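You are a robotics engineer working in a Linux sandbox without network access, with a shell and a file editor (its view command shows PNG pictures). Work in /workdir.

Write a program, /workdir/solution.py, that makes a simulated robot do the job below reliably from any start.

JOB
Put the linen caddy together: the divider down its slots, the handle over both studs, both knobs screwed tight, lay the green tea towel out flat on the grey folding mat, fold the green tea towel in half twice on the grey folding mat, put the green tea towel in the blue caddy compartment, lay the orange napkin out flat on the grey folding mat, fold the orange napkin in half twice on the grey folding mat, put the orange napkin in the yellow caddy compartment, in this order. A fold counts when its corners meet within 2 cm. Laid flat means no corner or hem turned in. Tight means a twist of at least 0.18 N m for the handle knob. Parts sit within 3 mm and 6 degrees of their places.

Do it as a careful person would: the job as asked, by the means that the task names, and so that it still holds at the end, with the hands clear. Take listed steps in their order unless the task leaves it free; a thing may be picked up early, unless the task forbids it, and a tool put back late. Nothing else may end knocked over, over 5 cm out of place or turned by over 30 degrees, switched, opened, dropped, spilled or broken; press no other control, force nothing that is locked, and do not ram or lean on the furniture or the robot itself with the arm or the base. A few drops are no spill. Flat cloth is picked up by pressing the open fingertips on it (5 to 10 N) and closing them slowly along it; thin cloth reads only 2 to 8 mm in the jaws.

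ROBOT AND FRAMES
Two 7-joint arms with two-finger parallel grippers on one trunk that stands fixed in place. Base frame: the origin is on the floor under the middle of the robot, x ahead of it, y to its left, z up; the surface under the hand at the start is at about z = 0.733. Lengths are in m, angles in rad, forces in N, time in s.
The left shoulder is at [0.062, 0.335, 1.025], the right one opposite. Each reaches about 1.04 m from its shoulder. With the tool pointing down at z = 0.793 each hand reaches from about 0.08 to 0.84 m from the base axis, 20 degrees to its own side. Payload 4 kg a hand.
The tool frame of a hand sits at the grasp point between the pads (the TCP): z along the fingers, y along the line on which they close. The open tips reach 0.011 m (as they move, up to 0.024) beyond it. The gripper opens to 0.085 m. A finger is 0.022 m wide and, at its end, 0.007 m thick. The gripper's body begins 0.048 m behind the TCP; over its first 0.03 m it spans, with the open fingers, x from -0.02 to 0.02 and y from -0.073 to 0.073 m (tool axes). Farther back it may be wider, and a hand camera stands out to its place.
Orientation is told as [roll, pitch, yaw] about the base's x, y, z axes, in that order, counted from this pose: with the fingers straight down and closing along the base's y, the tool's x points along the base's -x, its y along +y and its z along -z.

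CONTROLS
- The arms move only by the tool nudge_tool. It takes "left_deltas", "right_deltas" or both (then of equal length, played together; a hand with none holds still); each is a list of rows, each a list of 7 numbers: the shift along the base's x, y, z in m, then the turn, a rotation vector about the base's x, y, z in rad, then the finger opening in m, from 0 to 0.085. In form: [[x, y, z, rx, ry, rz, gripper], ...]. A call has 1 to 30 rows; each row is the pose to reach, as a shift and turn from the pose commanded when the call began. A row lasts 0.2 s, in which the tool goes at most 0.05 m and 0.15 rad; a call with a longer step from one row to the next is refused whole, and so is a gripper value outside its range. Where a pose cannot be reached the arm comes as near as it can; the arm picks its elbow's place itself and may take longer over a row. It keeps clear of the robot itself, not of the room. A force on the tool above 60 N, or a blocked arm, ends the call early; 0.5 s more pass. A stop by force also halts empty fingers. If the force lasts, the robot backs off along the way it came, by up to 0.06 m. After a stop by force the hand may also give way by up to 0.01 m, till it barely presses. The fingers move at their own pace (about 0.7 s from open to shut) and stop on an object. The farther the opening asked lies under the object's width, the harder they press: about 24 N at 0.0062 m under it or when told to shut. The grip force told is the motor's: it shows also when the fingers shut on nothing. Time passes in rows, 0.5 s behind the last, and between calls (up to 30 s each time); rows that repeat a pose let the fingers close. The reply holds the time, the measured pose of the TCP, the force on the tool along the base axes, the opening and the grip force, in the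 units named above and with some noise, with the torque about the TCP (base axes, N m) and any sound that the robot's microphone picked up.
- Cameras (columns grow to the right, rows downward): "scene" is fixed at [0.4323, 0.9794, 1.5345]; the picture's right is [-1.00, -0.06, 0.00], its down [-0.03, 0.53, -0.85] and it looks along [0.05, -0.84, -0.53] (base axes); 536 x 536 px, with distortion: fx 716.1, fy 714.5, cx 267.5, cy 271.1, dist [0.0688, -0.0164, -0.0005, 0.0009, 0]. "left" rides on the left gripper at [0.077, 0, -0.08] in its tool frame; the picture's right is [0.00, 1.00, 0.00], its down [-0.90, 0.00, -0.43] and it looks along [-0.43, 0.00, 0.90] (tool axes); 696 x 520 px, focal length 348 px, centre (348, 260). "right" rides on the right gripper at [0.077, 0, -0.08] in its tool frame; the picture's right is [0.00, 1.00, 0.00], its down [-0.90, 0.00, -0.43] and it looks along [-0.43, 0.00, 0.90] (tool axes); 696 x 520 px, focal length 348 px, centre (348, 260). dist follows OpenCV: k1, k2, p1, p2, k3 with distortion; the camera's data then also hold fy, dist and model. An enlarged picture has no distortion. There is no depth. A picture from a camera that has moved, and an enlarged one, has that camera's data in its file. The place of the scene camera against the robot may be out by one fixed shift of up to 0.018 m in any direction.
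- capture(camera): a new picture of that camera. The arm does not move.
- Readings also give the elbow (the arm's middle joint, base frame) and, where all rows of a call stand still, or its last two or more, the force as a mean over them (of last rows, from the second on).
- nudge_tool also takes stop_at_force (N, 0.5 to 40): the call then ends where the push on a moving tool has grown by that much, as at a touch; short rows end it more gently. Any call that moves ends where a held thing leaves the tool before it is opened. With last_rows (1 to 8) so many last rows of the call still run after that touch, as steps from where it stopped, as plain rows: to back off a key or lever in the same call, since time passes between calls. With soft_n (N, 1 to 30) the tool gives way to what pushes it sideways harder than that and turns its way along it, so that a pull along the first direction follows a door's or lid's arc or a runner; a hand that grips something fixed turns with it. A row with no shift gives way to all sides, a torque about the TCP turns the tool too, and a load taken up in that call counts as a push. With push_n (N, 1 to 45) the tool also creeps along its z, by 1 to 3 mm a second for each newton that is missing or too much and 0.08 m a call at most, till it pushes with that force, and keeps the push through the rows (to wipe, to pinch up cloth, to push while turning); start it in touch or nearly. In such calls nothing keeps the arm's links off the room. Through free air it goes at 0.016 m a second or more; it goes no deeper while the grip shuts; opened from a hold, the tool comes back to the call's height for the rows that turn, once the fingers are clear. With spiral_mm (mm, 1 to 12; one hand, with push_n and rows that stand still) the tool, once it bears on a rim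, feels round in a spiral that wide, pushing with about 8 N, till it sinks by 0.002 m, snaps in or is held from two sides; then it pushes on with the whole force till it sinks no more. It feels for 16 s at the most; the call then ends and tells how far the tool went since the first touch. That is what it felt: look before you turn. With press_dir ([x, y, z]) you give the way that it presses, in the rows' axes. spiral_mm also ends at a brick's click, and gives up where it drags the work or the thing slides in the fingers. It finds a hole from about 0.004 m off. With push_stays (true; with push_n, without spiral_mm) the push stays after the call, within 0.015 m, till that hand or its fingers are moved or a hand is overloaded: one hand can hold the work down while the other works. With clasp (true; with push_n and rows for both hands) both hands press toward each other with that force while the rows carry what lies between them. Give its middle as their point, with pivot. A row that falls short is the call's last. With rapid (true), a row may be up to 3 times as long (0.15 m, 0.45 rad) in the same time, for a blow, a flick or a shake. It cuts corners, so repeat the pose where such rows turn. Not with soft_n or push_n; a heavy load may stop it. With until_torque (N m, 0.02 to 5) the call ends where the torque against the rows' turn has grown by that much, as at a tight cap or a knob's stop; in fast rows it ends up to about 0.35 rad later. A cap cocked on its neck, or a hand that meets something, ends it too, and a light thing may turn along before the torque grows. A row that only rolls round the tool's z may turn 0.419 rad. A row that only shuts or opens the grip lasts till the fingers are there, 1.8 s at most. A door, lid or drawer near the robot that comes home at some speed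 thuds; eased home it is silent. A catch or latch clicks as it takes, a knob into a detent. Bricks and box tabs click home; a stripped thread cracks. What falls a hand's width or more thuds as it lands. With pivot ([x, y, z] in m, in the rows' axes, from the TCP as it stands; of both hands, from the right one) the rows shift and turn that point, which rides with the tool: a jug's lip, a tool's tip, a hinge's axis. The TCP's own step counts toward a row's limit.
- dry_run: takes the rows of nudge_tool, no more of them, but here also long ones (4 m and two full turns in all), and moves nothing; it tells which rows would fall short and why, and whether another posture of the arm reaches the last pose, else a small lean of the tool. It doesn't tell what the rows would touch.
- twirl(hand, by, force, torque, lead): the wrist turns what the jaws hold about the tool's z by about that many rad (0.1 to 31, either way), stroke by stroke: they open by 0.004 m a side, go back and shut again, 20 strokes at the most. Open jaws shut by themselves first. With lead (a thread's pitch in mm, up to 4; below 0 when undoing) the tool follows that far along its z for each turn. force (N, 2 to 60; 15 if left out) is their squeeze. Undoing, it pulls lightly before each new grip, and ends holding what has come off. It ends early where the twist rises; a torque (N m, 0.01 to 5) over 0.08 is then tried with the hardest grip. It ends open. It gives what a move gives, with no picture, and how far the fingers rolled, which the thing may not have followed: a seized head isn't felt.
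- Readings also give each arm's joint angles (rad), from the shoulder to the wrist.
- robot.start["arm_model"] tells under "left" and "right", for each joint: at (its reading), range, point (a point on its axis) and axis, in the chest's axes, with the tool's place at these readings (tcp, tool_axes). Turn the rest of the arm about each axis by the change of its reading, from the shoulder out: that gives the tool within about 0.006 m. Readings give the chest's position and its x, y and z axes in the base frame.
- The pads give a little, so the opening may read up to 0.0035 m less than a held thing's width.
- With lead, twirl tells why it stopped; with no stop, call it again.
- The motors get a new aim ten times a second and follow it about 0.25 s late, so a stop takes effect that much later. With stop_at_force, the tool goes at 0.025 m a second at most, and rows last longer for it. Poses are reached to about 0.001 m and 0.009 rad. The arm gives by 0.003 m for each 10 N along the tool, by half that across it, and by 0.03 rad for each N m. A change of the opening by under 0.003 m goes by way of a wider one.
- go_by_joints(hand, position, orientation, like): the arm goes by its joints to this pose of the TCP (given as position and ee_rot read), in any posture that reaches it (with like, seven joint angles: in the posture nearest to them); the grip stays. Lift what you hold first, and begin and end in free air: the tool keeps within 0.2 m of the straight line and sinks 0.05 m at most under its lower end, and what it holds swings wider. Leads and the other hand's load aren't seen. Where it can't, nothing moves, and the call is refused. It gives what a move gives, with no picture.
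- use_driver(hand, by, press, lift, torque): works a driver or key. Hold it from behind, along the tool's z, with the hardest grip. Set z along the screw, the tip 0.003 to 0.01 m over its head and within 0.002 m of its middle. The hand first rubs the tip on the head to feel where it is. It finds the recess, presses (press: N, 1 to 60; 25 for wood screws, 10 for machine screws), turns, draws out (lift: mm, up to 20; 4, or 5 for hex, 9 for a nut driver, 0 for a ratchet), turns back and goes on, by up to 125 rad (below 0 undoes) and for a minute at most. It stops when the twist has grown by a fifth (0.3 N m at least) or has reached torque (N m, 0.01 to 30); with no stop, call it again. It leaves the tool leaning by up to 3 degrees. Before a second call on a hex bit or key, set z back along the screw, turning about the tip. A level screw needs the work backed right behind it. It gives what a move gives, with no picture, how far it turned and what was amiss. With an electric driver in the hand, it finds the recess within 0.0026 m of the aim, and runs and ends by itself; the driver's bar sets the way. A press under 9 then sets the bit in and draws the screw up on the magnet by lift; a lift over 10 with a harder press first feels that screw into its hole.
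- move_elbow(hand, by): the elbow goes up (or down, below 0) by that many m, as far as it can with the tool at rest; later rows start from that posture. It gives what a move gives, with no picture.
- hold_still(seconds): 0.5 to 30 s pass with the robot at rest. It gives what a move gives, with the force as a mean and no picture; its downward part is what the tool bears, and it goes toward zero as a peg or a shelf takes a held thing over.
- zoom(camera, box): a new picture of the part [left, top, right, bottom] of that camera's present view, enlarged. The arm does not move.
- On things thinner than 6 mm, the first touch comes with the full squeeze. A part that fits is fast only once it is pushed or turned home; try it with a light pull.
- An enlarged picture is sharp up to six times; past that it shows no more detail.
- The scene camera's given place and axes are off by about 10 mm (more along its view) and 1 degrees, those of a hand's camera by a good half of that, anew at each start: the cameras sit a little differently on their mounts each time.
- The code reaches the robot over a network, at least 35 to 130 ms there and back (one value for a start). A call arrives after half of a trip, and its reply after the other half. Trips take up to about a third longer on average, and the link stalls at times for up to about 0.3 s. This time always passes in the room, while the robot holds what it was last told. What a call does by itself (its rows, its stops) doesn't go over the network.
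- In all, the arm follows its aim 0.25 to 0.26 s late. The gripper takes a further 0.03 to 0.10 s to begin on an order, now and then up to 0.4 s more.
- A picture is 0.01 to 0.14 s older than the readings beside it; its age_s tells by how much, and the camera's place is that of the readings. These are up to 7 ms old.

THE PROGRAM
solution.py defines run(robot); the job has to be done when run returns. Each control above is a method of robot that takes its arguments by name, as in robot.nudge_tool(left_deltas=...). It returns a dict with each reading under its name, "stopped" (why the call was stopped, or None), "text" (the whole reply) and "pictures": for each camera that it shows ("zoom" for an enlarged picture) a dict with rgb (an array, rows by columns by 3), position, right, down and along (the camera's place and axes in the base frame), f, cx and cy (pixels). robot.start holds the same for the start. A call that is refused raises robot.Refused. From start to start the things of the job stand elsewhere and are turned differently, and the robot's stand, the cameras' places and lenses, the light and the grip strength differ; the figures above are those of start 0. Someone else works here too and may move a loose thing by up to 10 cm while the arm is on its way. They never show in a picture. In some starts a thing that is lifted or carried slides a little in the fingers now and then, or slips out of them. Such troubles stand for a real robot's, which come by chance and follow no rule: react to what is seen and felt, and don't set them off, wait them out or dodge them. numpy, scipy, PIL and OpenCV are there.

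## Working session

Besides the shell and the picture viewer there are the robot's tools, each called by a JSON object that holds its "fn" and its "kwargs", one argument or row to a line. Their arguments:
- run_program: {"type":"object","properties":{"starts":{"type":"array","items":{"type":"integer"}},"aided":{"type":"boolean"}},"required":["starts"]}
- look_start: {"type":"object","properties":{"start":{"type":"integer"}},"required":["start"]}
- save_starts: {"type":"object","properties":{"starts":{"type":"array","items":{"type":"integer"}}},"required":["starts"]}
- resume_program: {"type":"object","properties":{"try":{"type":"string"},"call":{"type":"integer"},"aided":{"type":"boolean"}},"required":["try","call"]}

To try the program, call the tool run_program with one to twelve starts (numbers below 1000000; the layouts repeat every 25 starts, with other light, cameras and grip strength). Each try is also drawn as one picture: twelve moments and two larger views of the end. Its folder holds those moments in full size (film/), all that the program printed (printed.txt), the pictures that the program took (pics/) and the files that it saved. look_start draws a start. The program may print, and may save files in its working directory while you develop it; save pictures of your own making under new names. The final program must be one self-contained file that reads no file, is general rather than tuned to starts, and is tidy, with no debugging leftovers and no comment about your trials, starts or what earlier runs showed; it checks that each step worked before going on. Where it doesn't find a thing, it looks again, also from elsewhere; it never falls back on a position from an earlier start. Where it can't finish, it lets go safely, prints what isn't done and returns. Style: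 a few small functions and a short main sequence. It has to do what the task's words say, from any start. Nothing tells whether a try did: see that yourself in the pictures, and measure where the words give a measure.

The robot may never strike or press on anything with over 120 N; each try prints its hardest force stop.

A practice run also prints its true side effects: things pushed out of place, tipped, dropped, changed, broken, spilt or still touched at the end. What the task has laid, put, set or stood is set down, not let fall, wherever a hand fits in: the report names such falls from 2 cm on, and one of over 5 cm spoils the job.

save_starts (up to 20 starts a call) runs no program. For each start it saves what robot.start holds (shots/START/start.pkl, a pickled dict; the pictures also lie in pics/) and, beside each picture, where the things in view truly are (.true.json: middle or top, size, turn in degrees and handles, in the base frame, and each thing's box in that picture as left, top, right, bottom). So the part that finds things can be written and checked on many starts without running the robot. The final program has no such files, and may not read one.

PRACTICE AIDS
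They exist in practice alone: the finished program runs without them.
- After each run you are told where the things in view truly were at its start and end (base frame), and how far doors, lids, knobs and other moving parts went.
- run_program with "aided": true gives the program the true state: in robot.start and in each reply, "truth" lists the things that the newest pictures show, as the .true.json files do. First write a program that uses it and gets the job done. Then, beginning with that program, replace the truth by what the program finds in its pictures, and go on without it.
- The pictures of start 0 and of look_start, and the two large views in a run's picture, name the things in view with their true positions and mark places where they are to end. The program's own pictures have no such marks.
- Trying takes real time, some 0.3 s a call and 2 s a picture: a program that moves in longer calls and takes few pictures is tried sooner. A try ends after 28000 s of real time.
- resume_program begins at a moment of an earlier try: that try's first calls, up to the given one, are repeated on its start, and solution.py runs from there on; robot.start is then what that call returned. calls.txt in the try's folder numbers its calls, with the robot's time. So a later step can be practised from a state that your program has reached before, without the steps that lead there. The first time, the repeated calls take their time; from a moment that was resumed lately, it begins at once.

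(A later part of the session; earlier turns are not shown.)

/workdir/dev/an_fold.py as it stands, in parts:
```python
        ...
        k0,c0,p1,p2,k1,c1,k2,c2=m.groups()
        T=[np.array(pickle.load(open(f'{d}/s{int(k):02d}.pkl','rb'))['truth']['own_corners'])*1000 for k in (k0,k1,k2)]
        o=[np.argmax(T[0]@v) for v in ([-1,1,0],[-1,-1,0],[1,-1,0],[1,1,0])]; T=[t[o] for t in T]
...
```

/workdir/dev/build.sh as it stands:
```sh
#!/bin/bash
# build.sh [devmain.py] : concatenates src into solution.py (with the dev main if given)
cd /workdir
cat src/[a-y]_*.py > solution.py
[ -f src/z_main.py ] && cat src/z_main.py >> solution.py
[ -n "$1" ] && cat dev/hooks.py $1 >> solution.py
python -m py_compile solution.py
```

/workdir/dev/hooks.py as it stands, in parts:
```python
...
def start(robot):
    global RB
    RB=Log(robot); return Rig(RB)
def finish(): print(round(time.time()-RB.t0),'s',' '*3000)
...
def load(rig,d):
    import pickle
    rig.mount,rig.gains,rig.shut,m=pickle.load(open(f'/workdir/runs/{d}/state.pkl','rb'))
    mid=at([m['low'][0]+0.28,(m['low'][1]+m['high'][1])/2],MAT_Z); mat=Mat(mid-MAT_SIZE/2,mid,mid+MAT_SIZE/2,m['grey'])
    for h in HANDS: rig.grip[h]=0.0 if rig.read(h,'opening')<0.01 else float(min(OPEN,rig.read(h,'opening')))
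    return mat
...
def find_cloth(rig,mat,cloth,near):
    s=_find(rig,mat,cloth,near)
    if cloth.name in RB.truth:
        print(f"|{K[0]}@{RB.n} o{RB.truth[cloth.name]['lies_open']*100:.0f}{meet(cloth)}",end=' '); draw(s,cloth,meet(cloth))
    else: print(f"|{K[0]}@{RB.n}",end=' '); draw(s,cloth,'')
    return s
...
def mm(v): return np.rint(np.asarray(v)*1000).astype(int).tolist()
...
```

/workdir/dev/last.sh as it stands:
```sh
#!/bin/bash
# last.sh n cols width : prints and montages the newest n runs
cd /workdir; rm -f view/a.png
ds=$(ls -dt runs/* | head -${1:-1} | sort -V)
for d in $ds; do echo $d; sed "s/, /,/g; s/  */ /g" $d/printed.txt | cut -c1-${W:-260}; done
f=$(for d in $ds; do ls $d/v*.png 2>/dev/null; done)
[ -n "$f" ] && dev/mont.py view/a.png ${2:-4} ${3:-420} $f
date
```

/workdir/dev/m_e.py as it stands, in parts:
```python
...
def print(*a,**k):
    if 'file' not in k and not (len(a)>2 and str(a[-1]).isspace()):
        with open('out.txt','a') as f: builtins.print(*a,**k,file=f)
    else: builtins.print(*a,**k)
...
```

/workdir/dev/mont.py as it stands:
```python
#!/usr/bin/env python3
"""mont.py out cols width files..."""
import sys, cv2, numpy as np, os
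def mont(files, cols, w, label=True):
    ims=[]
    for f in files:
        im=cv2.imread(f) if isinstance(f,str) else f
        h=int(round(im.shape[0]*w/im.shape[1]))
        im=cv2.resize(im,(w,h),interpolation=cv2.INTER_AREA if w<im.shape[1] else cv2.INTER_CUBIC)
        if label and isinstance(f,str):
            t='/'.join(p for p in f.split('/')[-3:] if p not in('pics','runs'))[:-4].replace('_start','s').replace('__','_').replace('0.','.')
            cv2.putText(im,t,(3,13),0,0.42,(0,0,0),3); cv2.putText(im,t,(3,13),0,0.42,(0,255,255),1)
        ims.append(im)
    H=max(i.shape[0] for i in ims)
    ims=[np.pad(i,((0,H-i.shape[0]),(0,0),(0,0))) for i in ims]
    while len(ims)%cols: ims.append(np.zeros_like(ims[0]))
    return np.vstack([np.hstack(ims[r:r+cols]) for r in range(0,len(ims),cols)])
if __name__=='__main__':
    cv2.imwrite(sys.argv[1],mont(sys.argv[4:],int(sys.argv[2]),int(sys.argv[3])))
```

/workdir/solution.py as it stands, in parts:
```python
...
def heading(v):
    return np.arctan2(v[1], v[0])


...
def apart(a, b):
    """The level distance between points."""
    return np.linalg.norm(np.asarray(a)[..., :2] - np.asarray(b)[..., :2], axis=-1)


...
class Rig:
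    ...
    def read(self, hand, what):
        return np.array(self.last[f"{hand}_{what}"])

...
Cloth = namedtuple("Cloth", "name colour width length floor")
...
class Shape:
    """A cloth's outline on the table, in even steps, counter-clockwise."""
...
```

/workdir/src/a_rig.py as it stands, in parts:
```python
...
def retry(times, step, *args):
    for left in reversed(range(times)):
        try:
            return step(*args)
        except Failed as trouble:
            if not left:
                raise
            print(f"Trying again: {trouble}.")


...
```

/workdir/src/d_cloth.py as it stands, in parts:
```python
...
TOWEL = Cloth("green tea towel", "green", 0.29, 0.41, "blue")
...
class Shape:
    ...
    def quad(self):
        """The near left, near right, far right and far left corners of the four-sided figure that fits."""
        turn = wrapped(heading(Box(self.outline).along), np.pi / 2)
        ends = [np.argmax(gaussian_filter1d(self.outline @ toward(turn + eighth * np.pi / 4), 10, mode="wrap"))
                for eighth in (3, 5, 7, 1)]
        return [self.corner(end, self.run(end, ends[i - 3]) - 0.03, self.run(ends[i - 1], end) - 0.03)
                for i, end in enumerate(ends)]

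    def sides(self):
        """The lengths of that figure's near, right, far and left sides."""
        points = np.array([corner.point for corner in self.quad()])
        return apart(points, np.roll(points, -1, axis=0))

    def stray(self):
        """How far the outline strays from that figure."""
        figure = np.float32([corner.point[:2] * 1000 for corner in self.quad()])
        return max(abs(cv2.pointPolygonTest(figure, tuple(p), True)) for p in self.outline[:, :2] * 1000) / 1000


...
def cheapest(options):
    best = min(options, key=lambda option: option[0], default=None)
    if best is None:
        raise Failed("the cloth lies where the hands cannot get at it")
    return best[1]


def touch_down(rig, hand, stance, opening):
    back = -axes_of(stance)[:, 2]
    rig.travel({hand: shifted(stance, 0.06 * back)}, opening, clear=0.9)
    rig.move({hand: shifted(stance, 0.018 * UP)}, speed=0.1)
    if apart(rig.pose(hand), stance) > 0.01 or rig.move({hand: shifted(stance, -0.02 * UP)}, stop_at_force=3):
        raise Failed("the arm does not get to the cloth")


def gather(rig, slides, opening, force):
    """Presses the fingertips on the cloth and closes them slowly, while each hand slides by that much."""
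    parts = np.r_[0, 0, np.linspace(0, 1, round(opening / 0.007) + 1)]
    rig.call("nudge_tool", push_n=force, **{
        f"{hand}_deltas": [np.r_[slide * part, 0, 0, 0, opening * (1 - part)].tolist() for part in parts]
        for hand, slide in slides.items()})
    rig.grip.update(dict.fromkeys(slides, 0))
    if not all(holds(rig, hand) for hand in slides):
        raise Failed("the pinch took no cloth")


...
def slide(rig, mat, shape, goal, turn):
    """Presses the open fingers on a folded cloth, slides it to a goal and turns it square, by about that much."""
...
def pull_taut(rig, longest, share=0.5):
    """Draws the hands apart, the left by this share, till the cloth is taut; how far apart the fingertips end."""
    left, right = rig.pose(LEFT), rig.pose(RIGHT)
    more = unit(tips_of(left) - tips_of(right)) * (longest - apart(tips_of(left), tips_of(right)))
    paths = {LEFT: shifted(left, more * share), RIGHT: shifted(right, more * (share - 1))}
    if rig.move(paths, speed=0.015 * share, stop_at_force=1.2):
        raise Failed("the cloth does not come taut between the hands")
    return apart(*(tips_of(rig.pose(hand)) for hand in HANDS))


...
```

View /workdir/view/a.png

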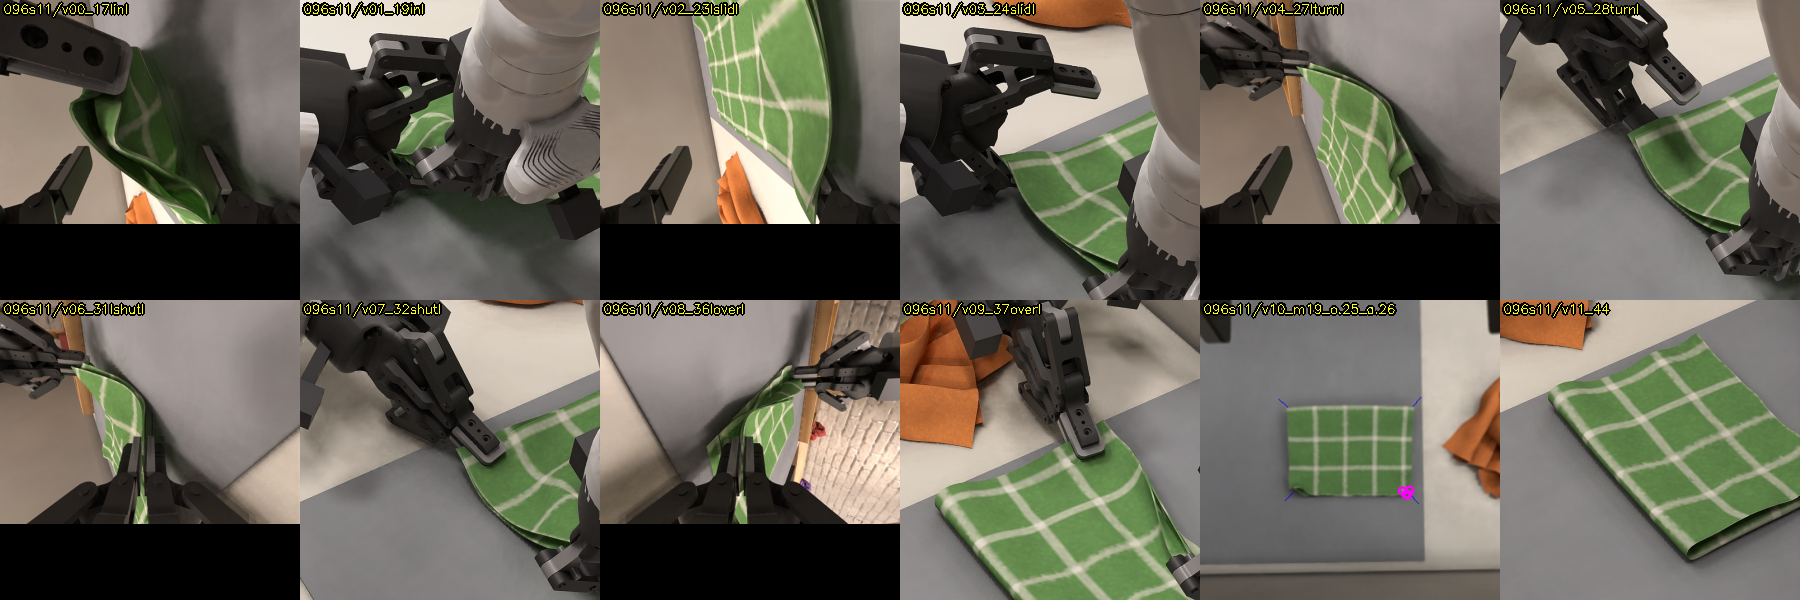

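```bash
cd /workdir; cat dev/m_e.py; python - <<'E'
import glob,pickle,numpy as np
for d in sorted(glob.glob('runs/079_start*'),key=lambda s:int(s.split('start')[1])):
    o=[]
    for f in sorted(glob.glob(d+'/s[0-9]*.pkl')):
        t=pickle.load(open(f,'rb'))['truth']
        if t and t['lies_open']>0.95:
            T=np.array(t['own_corners']); T=T[[int(np.argmax(T@v)) for v in ([-1,1,0],[-1,-1,0],[1,-1,0],[1,1,0])]]
            o.append(f[-6:-4]+':'+','.join(str(int(round((z-.734)*1000))) for z in T[:,2]))
    print(d[-2:],' '.join(o[:12]))
E
```

```text
import json, random
def rec(**k):
    with open('rec.jsonl','a') as f: f.write(json.dumps(dict(k,n=RB.n,pic=K[0]-1,**VAR))+'\n')
def closeup(rig,cloth,point,tag):
    v=rig.look(RIGHT,point,0.3,np.pi/2,0.2); pl=Plan(v,point,0.14,0.0005)
    pickle.dump(dict(pic=v.picture,mount=rig.mount[RIGHT],gains=rig.gains[RIGHT],point=point,truth=RB.truth[cloth.name],cloth=tuple(cloth)),open(f'c{K[0]:02d}.pkl','wb'))
    save(pl.rgb,tag+meet(cloth))
def run(robot):
    rig=start(robot); random.seed(float(robot.start['right_position'][0])+time.time())
    try:
        mat=quick(rig)
        for cloth in (TOWEL,NAPKIN):
            near=mat.middle+0.25*ASIDE; floor=find_floor(rig,cloth)
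            for ep in range(2):
                if time.time()-RB.t0>LIMIT: break
                VAR.update({k:random.choice(v) for k,v in CHOICES.items()}); inside=False
                def rel(k): T=TC(cloth)[o]; return mm(T[[3,2,1]]-T[0]) if k else mm([T[3]-T[0],T[2]-T[1]])
                def look(near,k,what):
                    w=dict(WID); shape=find_cloth(rig,mat,cloth,near)
                    rec(what=what,cloth=cloth.colour,ep=ep,rel=rel(k),m=meet(cloth),sides=mm(shape.sides()),stray=mm(shape.stray()),w=[w[h] for h in HANDS]); return shape
                try:
                    k0=K[0]; shape=lay_flat(rig,mat,cloth,near); o=ordered(cloth); print('FLAT',end=' ')
                    rec(what='flat',cloth=cloth.colour,ep=ep,looks=K[0]-k0,o=RB.truth[cloth.name]['lies_open'],top=mm(RB.truth[cloth.name]['top_z']-MAT_Z),rel=mm(TC(cloth)[o]-[c.point for c in shape.quad()]),sides=mm(shape.sides()))
                    shape=look(fold(rig,mat,shape,VAR['open1'],0.014),0,'f1')
                    shape=look(slide(rig,mat,shape,at([max(0.47,mat.low[0]+0.185),mat.middle[1]+0.05],MAT_Z),np.pi/2),0,'s1')
                    shape=look(fold(rig,mat,shape,VAR['open2'],VAR['inset']),1,'f2'); near=shape.middle; closeup(rig,cloth,at(near,MAT_Z+0.005),'F')
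                    if np.abs(rel(1)).max()<40:
                        shape=look(slide(rig,mat,shape,at([floor.middle[0],mat.low[1]+0.17],MAT_Z),-np.pi/2),1,'s2')
                        stow(rig,mat,shape,floor); inside=True; closeup(rig,cloth,floor.middle+0.005*UP,'IN'); print('IN',meet(cloth))
                        rec(what='in',cloth=cloth.colour,ep=ep,rel=rel(1),m=meet(cloth),w=WID[RIGHT],top=mm(RB.truth[cloth.name]['top_z']-FLOOR_Z),at=mm(TC(cloth).mean(0)-floor.middle))
                        if ep==0: near=retry(3,take_out,rig,mat,cloth,floor)
                    elif ep: 
                        shape=look(slide(rig,mat,shape,at([floor.middle[0],mat.low[1]+0.17],MAT_Z),-np.pi/2),1,'s2'); stow(rig,mat,shape,floor)
                except Failed as e:
                    print('FAILED',RB.n,e); rec(what='fail',why=str(e)); retry(3,set_down,rig,mat,cloth); near=mat.middle
                    if ep or inside: raise
    except Exception: traceback.print_exc(file=sys.stdout,limit=-1)
    finish()
import builtins
def print(*a,**k):
    if 'file' not in k and not (len(a)>2 and str(a[-1]).isspace()):
        with open('out.txt','a') as f: builtins.print(*a,**k,file=f)
    else: builtins.print(*a,**k)
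LIMIT=2300
CHOICES=dict(open1=[0.044,0.052],open2=[0.045,0.052,0.084],inset=[0.013,0.024],high=[True,False],stow_in=[0.025,0.04],stow_up=[0.0,0.03])
t0 10:1,0,5,14 11:1,0,5,11 12:-3,1,9,0 13:0,9,24,0 14:0,8,7,0 15:0,8,7,0
t1 
t2 08:3,0,-2,13 09:3,0,-2,13 10:0,1,14,9 14:0,9,15,9 15:0,4,15,9 31:5,8,0,7 32:5,9,0,14 33:0,0,5,0 34:2,0,5,0 47:0,11,3,6 56:4,0,11,10
t3 03:4,0,9,-3 04:0,9,0,0 18:0,5,9,10 19:0,5,9,6 20:0,5,9,6 21:0,8,9,6 22:0,4,9,6 23:0,3,9,6 24:0,6,9,6 25:0,1,9,6 26:0,2,9,6 27:0,4,10,11
t4 03:11,0,19,9 04:11,0,13,9 05:0,2,0,1 14:0,10,13,12 15:0,10,14,7 32:2,0,2,8 33:2,0,2,8 34:2,0,2,8 35:0,1,11,0 36:0,1,22,0 37:0,1,22,0 38:0,0,12,9
t5 03:0,0,13,16 04:0,0,13,15 05:5,7,11,2 06:-3,0,5,24 07:-3,0,4,25 08:-3,0,4,25 09:0,0,14,10 10:0,0,14,10 11:0,0,14,10 12:1,1,14,10 13:1,1,14,10 14:1,1,14,10
t6 05:-2,0,12,9 06:-1,-4,7,7 07:0,-3,6,3 08:0,-1,6,3 09:5,-3,19,7 10:5,-3,15,7 22:8,8,0,1 23:18,3,8,4 24:18,3,9,4 25:1,-1,11,0 26:8,-2,15,0 27:8,-2,8,0
t7 16:-3,12,12,15 17:-3,12,19,12 18:-3,12,19,12 19:11,18,17,0 20:11,18,16,0 21:10,18,16,0 22:9,18,16,0 23:9,18,16,0 24:9,17,16,0 25:9,17,16,0 26:9,18,16,0 27:9,16,16,0
t9 04:-3,0,10,-2 05:-3,0,10,-2 06:-3,0,10,-2 07:0,10,11,0 08:0,10,11,0
13 05:0,2,9,10 06:-16,2,9,10 11:0,7,11,0 12:5,0,0,7 21:0,0,16,1 22:0,0,13,1 23:0,9,10,7 24:0,9,14,7 38:0,0,0,10
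18 06:0,1,17,0 07:0,1,17,-3 08:15,0,9,16 09:15,0,7,16 10:0,4,11,0 18:-3,6,11,7 19:-3,6,11,7 20:6,13,11,0 31:0,0,0,0 32:0,0,0,3 33:0,0,0,3 34:0,0,0,3
20 02:0,2,3,10 03:0,0,3,10 04:0,0,3,10 05:1,1,9,0 06:0,1,9,0 07:0,1,9,0 08:0,0,9,0 09:0,0,9,0 10:0,0,9,0 11:0,0,9,0 12:0,0,9,0 13:0,0,9,0
```

```bash
cd /workdir; for d in $(ls -d runs/079_start* | sort -V); do echo "== ${d##*t}"; tr '\n' ' ' < $d/out.txt | sed -E 's/@[0-9]+//g; s/Trying again: //g; s/the pinch took no cloth/MISS/g; s/the cloth does not come taut between the hands/SLACK/g; s/the arm does not get to the cloth/NOGET/g; s/the cloth lies where the hands cannot get at it/NOSTANCE/g; s/a move was cut short \(([^)]{25})[^)]*\)/CUT(\1)/g; s/FLAT[^I]*IN [_m0-9]*/FLAT../g; s/\|([0-9]+) o/|\1:/g; s/_m[0-9,]*//g; s/ ([lr][0-9]+)\.[0-9]/\1/g; s/ +/ /g' | cut -c1-420; echo; done
```

```text
== 0
handle knob0 the knob did not go into its place handle knob0 the knob did not go into its place |0:29r6 |1:41r4 |2:30r2 |3:27r4 |4:30r2 |5:46l2r6 CUT(stopped in row 3 (right h): the held thing left the tool; the commanded pose is now the measured one). |6:41r8 CUT(stopped in row 3 (right h): the held thing left the tool; the commanded pose is now the measured one). |7:40r2 |8:44l2r2 t40 |9:58r1l2 t39 |10:98 |11:99r2l

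== 1
caddy handle commanded pose is now the measured one) caddy handle the handle did not go into its place |0:28r0 MISS. |1:28r0 MISS. |2:27r0 CUT(stopped in row 14 (right ): the held thing left the tool; the commanded pose is now the measured one). FAILED 177 the green tea towel is nowhere to be seen FAILED 187 the green tea towel is nowhere to be seen 

== 2
|0:28r8 |1:45l2r5 t40 |2:52r2l1 t49 CUT(stopped in row 18 (right ): the arm was blocked (hand on something outside); the commanded pose is now the measured one). |3:42r0 MISS. |4:42r2 |5:54r2l1 t27 |6:87l1r2 t26 |7:93 |8:97 |9:97r1l1 t26 |10:96 |11:95 NOSTANCE. |12:95r2l0 MISS. |13:94 NOSTANCE. |14:97 NOSTANCE. |15:97r2l1 t27 |16:67 r-0.1 MISS. |17:67r1 |18:26r7 CUT(stopped in row 3 (right h): the held thing left the

== 3
|0:28r3 |1:46l2r1 t41 |2:54r1l1 t38 |3:98l1r1 t26 |4:99 FLATl2r2 |5:52 |6:51l3r2 |7:25 |9:25r2 |10:46r2l2 t24 |11:93 |12:93 |13:93r2l1 t29 CUT(stopped in row 21 (left h): the held thing left the tool; the commanded pose is now the measured one). |14:48l1r1 t31 |15:93 |16:94 |17:95r1l2 t26 |18:98 |19:98 |20:98r2 NOGET. |21:97 CUT(stopped in row 30 (left h): the arm was blocked; the commanded pose is now the measured o

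== 4
|0:29r6 |1:54l2r2 t41 |2:54l1r1 t37 |3:98 |4:98r1l1 t27 |5:99 FLAT..r1 |12:38l2r2 t22 |13:77r2l2 t26 |14:99 |15:99 FLATl2r1 |16:51 |17:51l6r8 |18:29 |20:30r1 |21:30r2 |22:32l1r2 t22 |23:60r0l2 t30 CUT(stopped in row 10 (right ): the held thing left the tool; the commanded pose is now the measured one). |24:23r5 |25:25r1 |26:28r1 |27:28r9 |28:36r10l1 t27 |29:45r1l1 t29 |30:59r1 l-0.1 MISS. |31:58r2l0 t31 |32:97 |33:97

== 5
|0:31r2 |1:42l1r7 CUT(stopped in row 3 (right h): the held thing left the tool; the commanded pose is now the measured one). |2:49r2l2 t26 |3:96 |4:97r1l1 t28 |5:96r1l1 t26 |6:98 |7:100 |8:100r2l2 t26 |9:99 NOGET. |10:99 NOGET. |11:99r0 MISS. |12:99 NOGET. |13:99 NOGET. |14:99r1l2 t26 |15:99 |16:99 |17:100r2l1 t25 |18:99 NOGET. |19:99 NOGET. FAILED 363 the green tea towel does not come to lie flat |20:99 NOGET. |21:9

== 6
|0:28r1 |1:39r2l3 t20 |2:95 |3:95 |4:95r1l1 t26 |5:99r2l2 t26 |6:100 |7:100 |8:99r2l1 t26 |9:99 |10:99 FLAT..r1 |17:42r2l2 t43 |18:55l1r1 t50 |19:51r1 |20:30r4 |21:39r1l1 t38 |22:97r1l1 t27 |23:98 |24:98r1l1 t26 |25:100r2l2 t26 |26:99 |27:99r1l1 t27 |28:100r2l1 t26 |29:98 |30:98r1l2 t26 |31:99 |32:99 FLAT.. |39:24r2 |40:31l0 MISS. |41:31r1 l-0.1 MISS. |42:30r0 MISS. |43:31r1l0 CUT(stopped in row 16 (left h): the held

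== 7
|0:25r4 |1:30r2 |2:24r0 MISS. |3:25r2 |4:47r7 |5:29r6 |6:35l1r6 t28 |7:42r7l7 CUT(stopped in row 4 (left ha): the held thing left the tool; the commanded pose is now the measured one). |8:37l2r8 CUT(stopped in row 4 (right h): the held thing left the tool; the commanded pose is now the measured one). |9:47l2r2 t27 |10:87r9l2 t28 |11:88r2l5 CUT(stopped in row 4 (left ha): the held thing left the tool; the commanded po

== 9
|0:27r2 |1:38l2 r-0.1 MISS. |2:38l2r1 t40 |3:71r2l1 t38 |4:98 |5:99 |6:99l2r1 t26 |7:98 |8:99 FLAT..r2 |15:29r2 |16:35r1l4 t37 |17:72 r-0.1 MISS. |18:71r0l2 CUT(stopped in row 13 (right ): the held thing left the tool; the commanded pose is now the measured one). |19:38r6 |20:40r3 |21:36r8l2 t23 |22:54r2l1 t22 |23:75r2l0 MISS. |24:74r2l2 t21 |25:76r2 |26:37l6r3 t31 |27:39r4 |28:22r6 |29:35l8r6 t37 |30:41r2l2 t44 |31:

== 13
|0:26r5 |1:39l5r6 CUT(stopped in row 4 (right h): the held thing left the tool; the commanded pose is now the measured one). |2:50r2l2 t24 |3:84r1l2 t24 |4:95 |5:96 |6:96r2l1 t24 CUT(stopped in row 16 (left h): the held thing left the tool; the commanded pose is now the measured one). |7:35r5 |8:41l7r4 t38 |9:70l2r2 t28 |10:88r2l1 t26 |11:99r1l2 t26 |12:100 FLAT..r1 |19:37l2r6 t24 |20:70r2l1 t39 |21:98 |22:98r2l1 t27

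== 18
|0:29r3 |1:34l2r1 t36 |2:44r7 |3:43l11r7 t38 |4:53l2r1 t34 |5:81l2r2 t26 |6:99 |7:99r2l2 t26 |8:98 |9:98r2l1 t27 |10:100 FLAT..r1 |17:41r2l2 t39 |18:98 |19:98l2r1 t26 |20:99 FLAT.. |27:31r6 |28:35r1l1 t21 |29:86r1l0 MISS. |30:85r1l1 t29 |31:97 |32:100 |33:100r0 MISS. |34:99 |35:99 |36:99r1l1 t30 |37:33l6r2 t29 |38:44r3 |39:32r6 |40:22r11 |41:34r1 |42:40r2l1 t20 |43:75r1l1 t25 |44:96 |45:98 |46:98 FLAT..r2 |53:41r1l0 

== 20
handle knob0 commanded pose is now the measured one) |0:29r3 |1:48l2r1 t36 |2:97 |3:98 NOSTANCE. |4:98l1r1 t26 |5:98 |6:99 |7:99r0 MISS. |8:99 |9:99 |10:99r0 MISS. |11:99 |12:99 |13:99r0 MISS. |14:99 |15:99 |16:99r0 MISS. |17:99 |18:99 |19:99r0 MISS. FAILED 297 the green tea towel does not come to lie flat |20:99 |21:99 |22:99r0 MISS. |23:99 |24:99 |25:99r2l1 t25 |26:98 |27:100 |28:100r2l1 t26 |29:99 |30:99 |31:100 F
```

```bash
cd /workdir; cat > dev/m_d.py <<'E'
def run(robot):
    rig=start(robot)
    try:
        mat=load(rig,'042_start11'); cloth=TOWEL; shape=find_cloth(rig,mat,cloth,mat.middle)
        for d,t in (([0,-0.06,0],0),([0.03,0.07,0],0.5),([0,-0.04,0],0),([0,0,0],1.57)):
            shape=find_cloth(rig,mat,cloth,slide(rig,mat,shape,shape.middle+d,t)); print(mm(shape.sides()),mm(shape.stray()),[round(c.angle,2) for c in shape.quad()])
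    except Exception: print(traceback.format_exc(chain=False)[-700:])
    finish()
E
dev/build.sh dev/m_d.py
```

```text
(no output)
```

{"fn": "resume_program", "kwargs": {
  "try": "042_start11",
  "call": 205,
  "aided": true
}}

```text
start 11: the program ran to its end; ended at 508 s after 31 calls; force stops 0; side effects: none; picture: runs/097_start11/film.png
truly, at the start (base frame, m): caddy divider middle [0.327, -0.205, 0.761], turned 87.0 degrees; caddy handle middle [0.584, -0.222, 0.741], turned 6.0 degrees; handle knob middle [0.362, -0.456, 0.744], turned 138.0 degrees; handle knob middle [0.505, -0.376, 0.744], turned 36.0 degrees; green tea towel middle [0.294, 0.027, 0.747], its own corners [[0.287, 0.116, 0.731], [0.251, 0.057, 0.733], [0.389, -0.057, 0.734], [0.313, 0.005, 0.781]], 26% lying open; grey folding mat top [0.5, -0.285, 0.733], turned -90.0 degrees; blue caddy compartment top [0.378, -0.645, 0.736], turned -90.0 degrees; orange napkin middle [0.58, 0.085, 0.746], its own corners [[0.623, 0.095, 0.732], [0.668, 0.046, 0.734], [0.582, -0.029, 0.731], [0.518, 0.2, 0.732]], 31% lying open; yellow caddy compartment top [0.621, -0.645, 0.736], turned -90.0 degrees; linen caddy middle [0.49, -0.645, 0.805], turned -90.0 degrees; fountain tower middle [0.44, 0.278, 0.797], turned -90.0 degrees; fountain auger middle [0.535, 0.297, 0.819], turned -90.0 degrees; small tier middle [0.325, 0.293, 0.743], turned -90.0 degrees
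truly, at the end (base frame, m): caddy divider middle [0.51, -0.646, 0.764], turned 90.0 degrees; caddy handle middle [0.51, -0.645, 0.858], turned 90.0 degrees; handle knob middle [0.51, -0.762, 0.883], turned 138.0 degrees; handle knob middle [0.51, -0.528, 0.883], turned 36.0 degrees; green tea towel middle [0.542, -0.266, 0.738], its own corners [[0.563, -0.033, 0.734], [0.75, -0.244, 0.746], [0.469, -0.48, 0.734], [0.343, -0.298, 0.735]], 74% lying open; grey folding mat top [0.5, -0.285, 0.733], turned -90.0 degrees; blue caddy compartment top [0.378, -0.644, 0.736], turned -90.0 degrees; orange napkin middle [0.58, 0.084, 0.745], its own corners [[0.625, 0.094, 0.731], [0.668, 0.046, 0.732], [0.583, -0.028, 0.731], [0.517, 0.2, 0.732]], 31% lying open; yellow caddy compartment top [0.621, -0.645, 0.736], turned -90.0 degrees; fountain base middle [0.44, 0.533, 0.772], turned -90.0 degrees; fountain tower middle [0.44, 0.278, 0.797], turned -90.0 degrees; fountain crown middle [0.3, 0.398, 0.742], turned -90.0 degrees; tier spacer middle [0.29, 0.492, 0.738], turned -90.0 degrees; medium tier middle [0.425, 0.383, 0.743], turned -90.0 degrees; fountain auger middle [0.535, 0.297, 0.819], turned -90.0 degrees; tier spacer middle [0.29, 0.572, 0.738], turned -90.0 degrees
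```

```bash
cd /workdir; W=250 dev/last.sh 1 5 300 | sed 's/np.float64//g'
```

```text
runs/097_start11
|0@3 o98 |1@10 o96 [284,414,281,395] 6 [(1.62),(1.51),(1.56),(1.59)]
|2@17 o97 [280,403,285,406] 6 [(1.6),(1.55),(1.6),(1.53)]
|3@24 o92 [288,414,266,375] 11 [(1.6),(1.48),(1.52),(1.68)]
|4@31 o74 [222,368,272,354] 12 [(1.87),(1.42),(1.63),(1.37)]
37 s 
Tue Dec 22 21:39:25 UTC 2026
```

View /workdir/view/a.png

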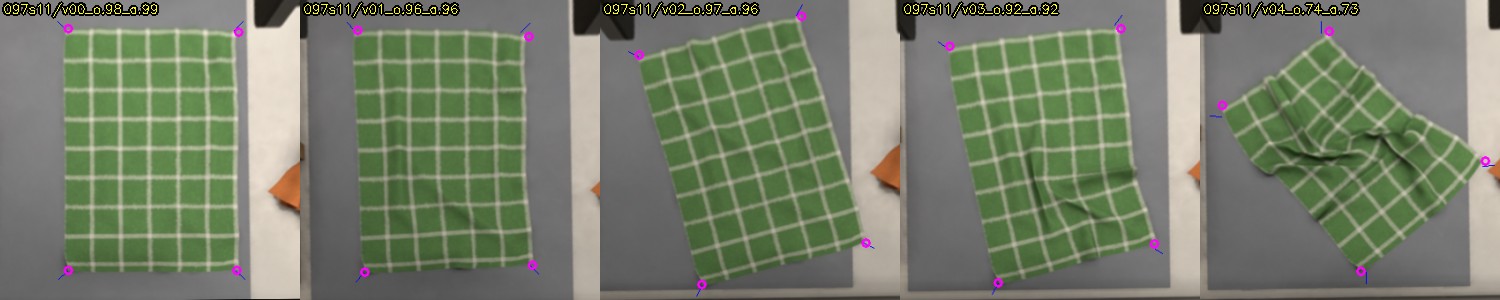

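```bash
cd /workdir; dev/build.sh; cat > dev/t_acc.py <<'E'
import sys,glob,pickle; sys.path.insert(0,'/workdir')
from solution import *
mm=lambda v:' '.join(f'{int(round(x*1000)):d}' for x in np.ravel(v))
for d in sorted(glob.glob(f'runs/{sys.argv[1]}_start*'),key=lambda s:int(s.split('start')[1])):
    m=pickle.load(open(d+'/state.pkl','rb'))[3]; last=None
    for f in sorted(glob.glob(d+'/s[0-9]*.pkl')):
        r=pickle.load(open(f,'rb')); t=r['truth']
        if t and t['lies_open']>float(sys.argv[2]):
            T=np.array(t['own_corners'])
            if last is not None and np.abs(T-last).max()<0.004: continue
            last=T; s=Shape(r['outline']); q=s.quad(); c=Cloth(*r['cloth']); P=np.array([k.point for k in q])
            T=T[[np.argmin(apart(T,p)) for p in P]]
            print(d[-2:],f[-6:-4],c.colour[0],int(t['lies_open']*100),'a',round(s.area/c.width/c.length*100),'st',mm(s.stray()),'tip',mm([(k.tip-k.point)@k.inward for k in q]),'| tru',mm([(a-k.point)@k.inward for a,k in zip(T,q)]),'| in',mm(min((P-m['low'])[:,:2].min(),(m['high']-P)[:,:2].min())),'rot',round(np.degrees(heading(P[3]-P[0]))))
E
python dev/t_acc.py 079 0.975
```

```text
t0 10 g 98 a 98 st 14 tip 7 6 1 19 | tru -6 7 -3 27 | in -33 rot 0
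t0 11 g 99 a 98 st 14 tip 6 6 1 10 | tru -7 6 -3 9 | in -35 rot 0
t0 12 g 100 a 99 st 11 tip 7 4 7 9 | tru -2 -2 11 -1 | in -24 rot 5
t0 13 g 98 a 102 st 13 tip 6 12 17 8 | tru -2 16 26 3 | in 29 rot 1
t0 14 g 98 a 102 st 8 tip 6 8 12 8 | tru -2 4 12 2 | in 28 rot 1
t2 32 g 98 a 96 st 6 tip 5 4 7 10 | tru -5 2 0 11 | in -22 rot -5
t2 33 g 100 a 99 st 10 tip 15 7 7 7 | tru 11 -1 2 -2 | in 21 rot 1
t2 34 g 100 a 99 st 7 tip 10 7 7 7 | tru 2 0 3 -2 | in 22 rot 0
t2 56 o 98 a 99 st 7 tip 6 3 10 5 | tru 3 -2 10 3 | in 22 rot 2
t3 03 g 98 a 98 st 6 tip 4 8 9 6 | tru 1 2 11 -4 | in -23 rot 3
t3 04 g 99 a 100 st 6 tip 6 7 8 7 | tru 1 12 2 2 | in 22 rot 1
t3 18 g 98 a 98 st 15 tip 8 0 4 22 | tru 2 -5 -1 18 | in 10 rot -1
t3 19 g 98 a 98 st 9 tip 9 0 4 13 | tru 2 -5 0 9 | in 10 rot -1
t3 22 g 98 a 98 st 11 tip 6 16 3 12 | tru 1 12 -2 8 | in 10 rot -2
t3 24 g 98 a 98 st 13 tip 6 19 4 12 | tru 0 15 -1 8 | in 10 rot -2
t3 25 g 98 a 98 st 12 tip 6 18 3 12 | tru 0 16 -2 8 | in 10 rot -2
t3 27 g 98 a 98 st 18 tip 25 5 19 5 | tru 43 1 14 1 | in 30 rot 3
t3 28 g 98 a 99 st 17 tip 24 6 5 5 | tru 41 3 -1 1 | in 30 rot 3
t4 03 g 98 a 97 st 10 tip 1 5 13 6 | tru 2 -4 18 1 | in -11 rot 0
t4 04 g 98 a 97 st 4 tip 2 5 1 5 | tru 2 -5 -3 0 | in -11 rot 0
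t4 05 g 99 a 99 st 5 tip 4 1 6 5 | tru -4 -5 -2 0 | in 23 rot 2
t4 14 g 99 a 99 st 13 tip 5 11 10 18 | tru -2 18 8 16 | in 18 rot 1
t4 15 g 99 a 99 st 8 tip 5 11 10 8 | tru -1 19 9 5 | in 19 rot 1
t4 37 o 98 a 99 st 11 tip 2 8 16 7 | tru 0 2 17 4 | in 15 rot 5
t4 38 o 98 a 99 st 16 tip 7 22 1 9 | tru 3 40 -3 13 | in 22 rot 1
t4 42 o 98 a 99 st 19 tip 10 27 1 9 | tru 6 29 -3 14 | in 24 rot 2
t4 43 o 98 a 99 st 20 tip 10 29 0 9 | tru 6 29 -3 13 | in 27 rot 2
t4 49 o 98 a 99 st 8 tip 4 3 10 8 | tru 4 -5 8 6 | in 13 rot 6
t5 06 g 98 a 96 st 19 tip 3 12 5 28 | tru -11 18 -1 41 | in -20 rot -7
t5 07 g 100 a 98 st 8 tip 2 12 6 11 | tru -11 18 0 14 | in -26 rot -7
t5 08 g 100 a 97 st 9 tip 3 12 6 8 | tru -11 17 -1 11 | in -33 rot -7
t5 09 g 99 a 99 st 13 tip 19 9 19 5 | tru 38 2 29 1 | in 17 rot -1
t5 12 g 99 a 98 st 14 tip 19 12 18 6 | tru 37 6 30 3 | in 23 rot 0
t5 15 g 99 a 97 st 18 tip 2 17 2 26 | tru -7 34 -3 46 | in -23 rot -6
t5 16 g 99 a 97 st 15 tip 1 18 1 21 | tru -7 35 -3 39 | in -22 rot -6
t5 17 g 100 a 97 st 14 tip 1 18 2 19 | tru -7 35 -3 28 | in -22 rot -6
t5 18 g 99 a 99 st 16 tip 23 6 20 8 | tru 30 -2 28 8 | in 10 rot -2
t5 23 g 98 a 96 st 20 tip 4 21 2 28 | tru -3 37 -6 34 | in -9 rot -3
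t5 24 g 99 a 97 st 15 tip 3 21 2 20 | tru -4 36 -6 30 | in -8 rot -3
t5 25 g 99 a 97 st 15 tip 3 21 2 20 | tru -4 36 -6 34 | in -8 rot -3
t5 26 g 100 a 98 st 16 tip 21 3 23 13 | tru 40 -4 33 16 | in 15 rot 0
t5 29 g 98 a 98 st 19 tip 6 22 8 28 | tru 5 39 3 48 | in 10 rot -2
t5 30 g 98 a 98 st 17 tip 7 21 7 25 | tru 4 38 4 43 | in 11 rot -2
t5 32 g 98 a 97 st 16 tip 23 8 22 7 | tru 42 1 35 10 | in 8 rot -4
t5 35 g 98 a 97 st 22 tip 4 21 6 32 | tru 1 34 5 53 | in 5 rot 2
t5 36 g 98 a 98 st 14 tip 4 19 6 18 | tru 1 35 4 28 | in 6 rot 2
t5 38 g 98 a 98 st 16 tip 12 7 22 5 | tru 19 0 32 6 | in 4 rot -4
t6 05 g 99 a 99 st 12 tip 2 7 7 8 | tru -2 3 1 11 | in -8 rot 4
t6 06 g 100 a 99 st 9 tip 6 7 6 12 | tru 3 2 -3 8 | in -22 rot -2
t6 07 g 100 a 99 st 10 tip 6 5 6 14 | tru 3 1 -1 9 | in -9 rot -2
t6 08 g 99 a 98 st 11 tip 0 4 5 16 | tru -3 0 -2 8 | in 2 rot -1
t6 09 g 99 a 97 st 14 tip 6 5 20 6 | tru 1 -6 24 0 | in 2 rot -1
t6 10 g 99 a 97 st 4 tip 5 5 4 6 | tru 1 -6 -1 0 | in 2 rot -1
t6 23 g 98 a 98 st 12 tip 2 7 17 2 | tru 6 -3 8 -2 | in -16 rot -2
t6 24 g 98 a 98 st 9 tip 2 7 7 3 | tru 6 -4 -1 -1 | in -15 rot -1
t6 25 g 100 a 98 st 13 tip 2 10 8 5 | tru -8 -5 1 0 | in -13 rot -2
t6 26 g 99 a 98 st 13 tip 2 8 18 3 | tru 0 0 16 -4 | in -5 rot -1
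t6 27 g 99 a 98 st 8 tip 2 9 6 3 | tru -1 0 -1 -4 | in -4 rot -1
t6 28 g 100 a 97 st 7 tip 6 5 8 5 | tru -9 -7 6 1 | in -14 rot 4
t6 29 g 98 a 98 st 11 tip 5 7 17 5 | tru -2 0 9 1 | in -5 rot 0
t6 30 g 98 a 99 st 6 tip 5 7 5 5 | tru -2 0 -3 0 | in -5 rot 0
t6 31 g 99 a 98 st 12 tip 6 3 6 17 | tru -1 -2 2 15 | in 9 rot 0
t6 32 g 99 a 98 st 6 tip 6 3 6 9 | tru -1 -2 3 6 | in 9 rot 0
t6 64 o 98 a 99 st 10 tip 11 4 15 5 | tru -1 -1 21 2 | in -42 rot 15
t6 65 o 98 a 99 st 10 tip 14 5 8 5 | tru 2 -1 5 1 | in -41 rot 15
t6 78 o 98 a 99 st 8 tip 5 3 9 10 | tru 1 -1 8 7 | in 14 rot 3
t7 19 g 99 a 99 st 15 tip 3 3 6 20 | tru 0 11 4 30 | in 13 rot -2
t7 20 g 99 a 99 st 14 tip 3 4 7 19 | tru 1 13 3 32 | in 6 rot -1
t7 21 g 99 a 99 st 14 tip 7 4 7 19 | tru -1 12 4 32 | in 1 rot -1
t7 22 g 98 a 99 st 14 tip 7 4 7 19 | tru -2 11 3 32 | in -4 rot 0
t7 27 g 98 a 98 st 14 tip 6 7 6 18 | tru -2 11 3 29 | in -2 rot 0
t7 33 g 98 a 98 st 14 tip 6 7 6 19 | tru -3 14 4 29 | in -1 rot 0
t9 04 g 98 a 98 st 10 tip 5 8 9 12 | tru -4 3 13 1 | in -19 rot 1
t9 05 g 99 a 98 st 10 tip 4 8 9 12 | tru -4 2 13 2 | in -24 rot 1
t9 07 g 98 a 99 st 10 tip 8 8 7 13 | tru 2 14 4 11 | in 21 rot 0
t9 08 g 99 a 100 st 6 tip 7 9 7 7 | tru 1 15 4 3 | in 13 rot 0
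13 11 g 99 a 98 st 5 tip 6 6 6 4 | tru -1 -3 2 3 | in 27 rot 4
13 12 g 100 a 99 st 5 tip 6 3 6 5 | tru 2 -6 -3 3 | in 6 rot -2
13 21 g 98 a 97 st 14 tip 5 5 20 8 | tru 4 -5 27 0 | in -26 rot 7
13 22 g 98 a 97 st 6 tip 6 6 6 8 | tru 3 -4 1 0 | in -26 rot 7
13 23 g 99 a 99 st 10 tip 9 2 13 1 | tru 0 -4 20 -2 | in 30 rot 2
13 24 g 99 a 99 st 6 tip 9 2 7 1 | tru 0 -4 6 -2 | in 30 rot 2
13 38 o 98 a 100 st 6 tip 3 9 7 10 | tru -1 0 1 10 | in 8 rot 0
18 06 g 99 a 99 st 12 tip 3 5 9 18 | tru -4 -5 6 17 | in 15 rot 3
18 07 g 99 a 99 st 7 tip 3 5 8 10 | tru -4 -5 5 4 | in -4 rot 4
18 08 g 98 a 97 st 14 tip 5 8 20 7 | tru 8 -3 13 9 | in -6 rot -5
18 09 g 98 a 98 st 6 tip 6 9 6 7 | tru 8 -3 0 10 | in -6 rot -5
18 10 g 100 a 100 st 4 tip 4 6 5 4 | tru 0 -1 1 0 | in 30 rot 1
18 18 g 98 a 96 st 9 tip 10 8 2 11 | tru -1 3 -1 14 | in -30 rot 4
18 19 g 98 a 96 st 9 tip 10 7 2 5 | tru -1 3 -1 3 | in -30 rot 4
18 20 g 99 a 99 st 7 tip 6 3 9 10 | tru 3 3 9 6 | in 21 rot 2
18 32 o 100 a 99 st 12 tip 17 4 2 6 | tru 36 -4 -4 3 | in 2 rot 0
18 34 o 99 a 99 st 13 tip 18 9 2 6 | tru 36 3 -5 4 | in 2 rot 0
18 45 o 98 a 100 st 11 tip 9 1 16 7 | tru 5 -5 23 5 | in 33 rot 0
18 46 o 98 a 100 st 6 tip 9 2 7 7 | tru 5 -5 7 5 | in 33 rot 0
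20 03 g 98 a 98 st 18 tip 3 25 7 8 | tru -6 54 2 15 | in 4 rot 4
20 05 g 98 a 99 st 18 tip 25 4 9 10 | tru 53 -5 15 5 | in 14 rot -1
20 06 g 99 a 99 st 20 tip 27 5 9 10 | tru 55 -4 15 6 | in 10 rot -2
20 08 g 99 a 98 st 19 tip 26 8 9 10 | tru 54 0 16 7 | in 12 rot -1
20 17 g 99 a 99 st 19 tip 26 8 9 10 | tru 54 1 16 6 | in 10 rot -2
20 26 g 98 a 97 st 22 tip 5 9 8 31 | tru 0 14 10 56 | in -5 rot -3
20 27 g 100 a 98 st 8 tip 6 10 8 12 | tru -2 15 9 20 | in -16 rot -3
20 28 g 100 a 98 st 8 tip 6 10 8 10 | tru -1 14 8 17 | in -28 rot -2
20 29 g 99 a 99 st 15 tip 8 6 23 6 | tru -3 0 33 1 | in 21 rot 3
20 30 g 99 a 100 st 9 tip 7 6 12 6 | tru -2 0 13 1 | in 21 rot 3
20 43 o 98 a 100 st 7 tip 4 4 9 10 | tru -1 -3 9 9 | in 12 rot 0
20 52 o 98 a 99 st 6 tip 2 9 3 9 | tru -2 5 0 14 | in 35 rot 2
```

```bash
cd /workdir; python - <<'E'
import sys,glob,pickle; sys.path.insert(0,'/workdir')
from solution import *
items=[(5,6,3),(5,7,3),(5,9,0),(5,9,2),(5,15,1),(5,15,3),(5,16,3),(5,17,3),(5,23,3),(5,24,3),(5,29,3),(5,30,3),(5,35,3),(5,36,3),(20,3,1),(20,5,0),(20,26,3),(20,27,3),(3,27,0),(7,19,3),(18,32,0),(4,38,1),(4,42,1),(3,24,1)]
T=[]
for st,k,c in items:
    r=pickle.load(open(f'runs/079_start{st}/s{k:02d}.pkl','rb')); q=Shape(r['outline']).quad()[c]; p=q.point+q.inward*0.03
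    i,j=((p-r['corner'])[:2]/r['step']).astype(int); im=cv2.resize(r['rgb'][i-30:i+30,j-30:j+30],(180,180),interpolation=cv2.INTER_CUBIC)[...,::-1].copy()
    tc=np.array(r['truth']['own_corners']); t=tc[np.argmin(apart(tc,p))]; u=((t-r['corner'])[:2]/r['step']-[i-30,j-30])*3
    cv2.circle(im,(int(u[1]),int(u[0])),3,(255,0,255),1); cv2.putText(im,f'{st}/{k} z{(t[2]-.734)*1000:.0f}',(2,12),0,0.45,(0,255,255),1); T.append(im)
cv2.imwrite('view/a.png',np.vstack([np.hstack(T[i:i+8]) for i in (0,8,16)]))
# which side is off the mat, right after a lay
for d in glob.glob('runs/079_start*'):
    m=pickle.load(open(d+'/state.pkl','rb'))[3]; import re; o=[]
    for k in re.findall(r't\d\d \|(\d+)@\d+ o(?:9[5-9]|100)',open(d+'/out.txt').read())[:5]:
        P=np.array([c.point for c in Shape(pickle.load(open(f'{d}/s{int(k):02d}.pkl','rb'))['outline']).quad()])
        o.append('%d,%d,%d'%tuple(1000*np.array([P[:,0].min()-m['low'][0],m['high'][0]-P[:,0].max(),m['high'][1]-P[:,1].max()])))
    print(d[-2:],round(m['middle'][0],2),'near,far,left:',*o)
E
grep -h "out of reach" runs/079_start5/log.txt | sed -E 's/^([0-9]+).*([LR] p[^ ]* r[^ ]*).*arm can.: /\1 \2/' | cut -c1-220 | head -5
```

```text
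242 R p[0.6488,-0.1639,1.0963] r[-0.068,0.03,2.473]'row 16 (row 16: joint 1 at its end (1 is at the shoulder); short by 0.016 m and 0.14 rad)'}
246 R p[0.4069,-0.0314,0.9339] r[0.009,0.015,-2.45]'row 10 (row 10: joint 1 at its end (1 is at the shoulder); short by 0.042 m and 0.087 rad)'}
247 R p[0.4033,-0.0315,0.9069] r[0.0,0.014,-2.445]'row 2 (row 2: joint 1 at its end (1 is at the shoulder); short by 0.01 m and 0.0 rad)'}
250 R p[0.5758,-0.1226,1.1336] r[-0.023,0.052,-3.044]'row 7 (row 7: joint 1 at its end (1 is at the shoulder); short by 0.041 m and 0.087 rad)'}
252 R p[0.4146,-0.0312,0.9261] r[0.005,0.012,-2.475]'row 7 (row 7: joint 1 at its end (1 is at the shoulder); short by 0.005 m and 0.017 rad)'}Traceback (most recent call last):
  File "<stdin>", line 7, in <module>
cv2.error: OpenCV(4.12.0) /io/opencv/modules/imgproc/src/resize.cpp:4208: error: (-215:Assertion failed) !ssize.empty() in function 'resize'
```

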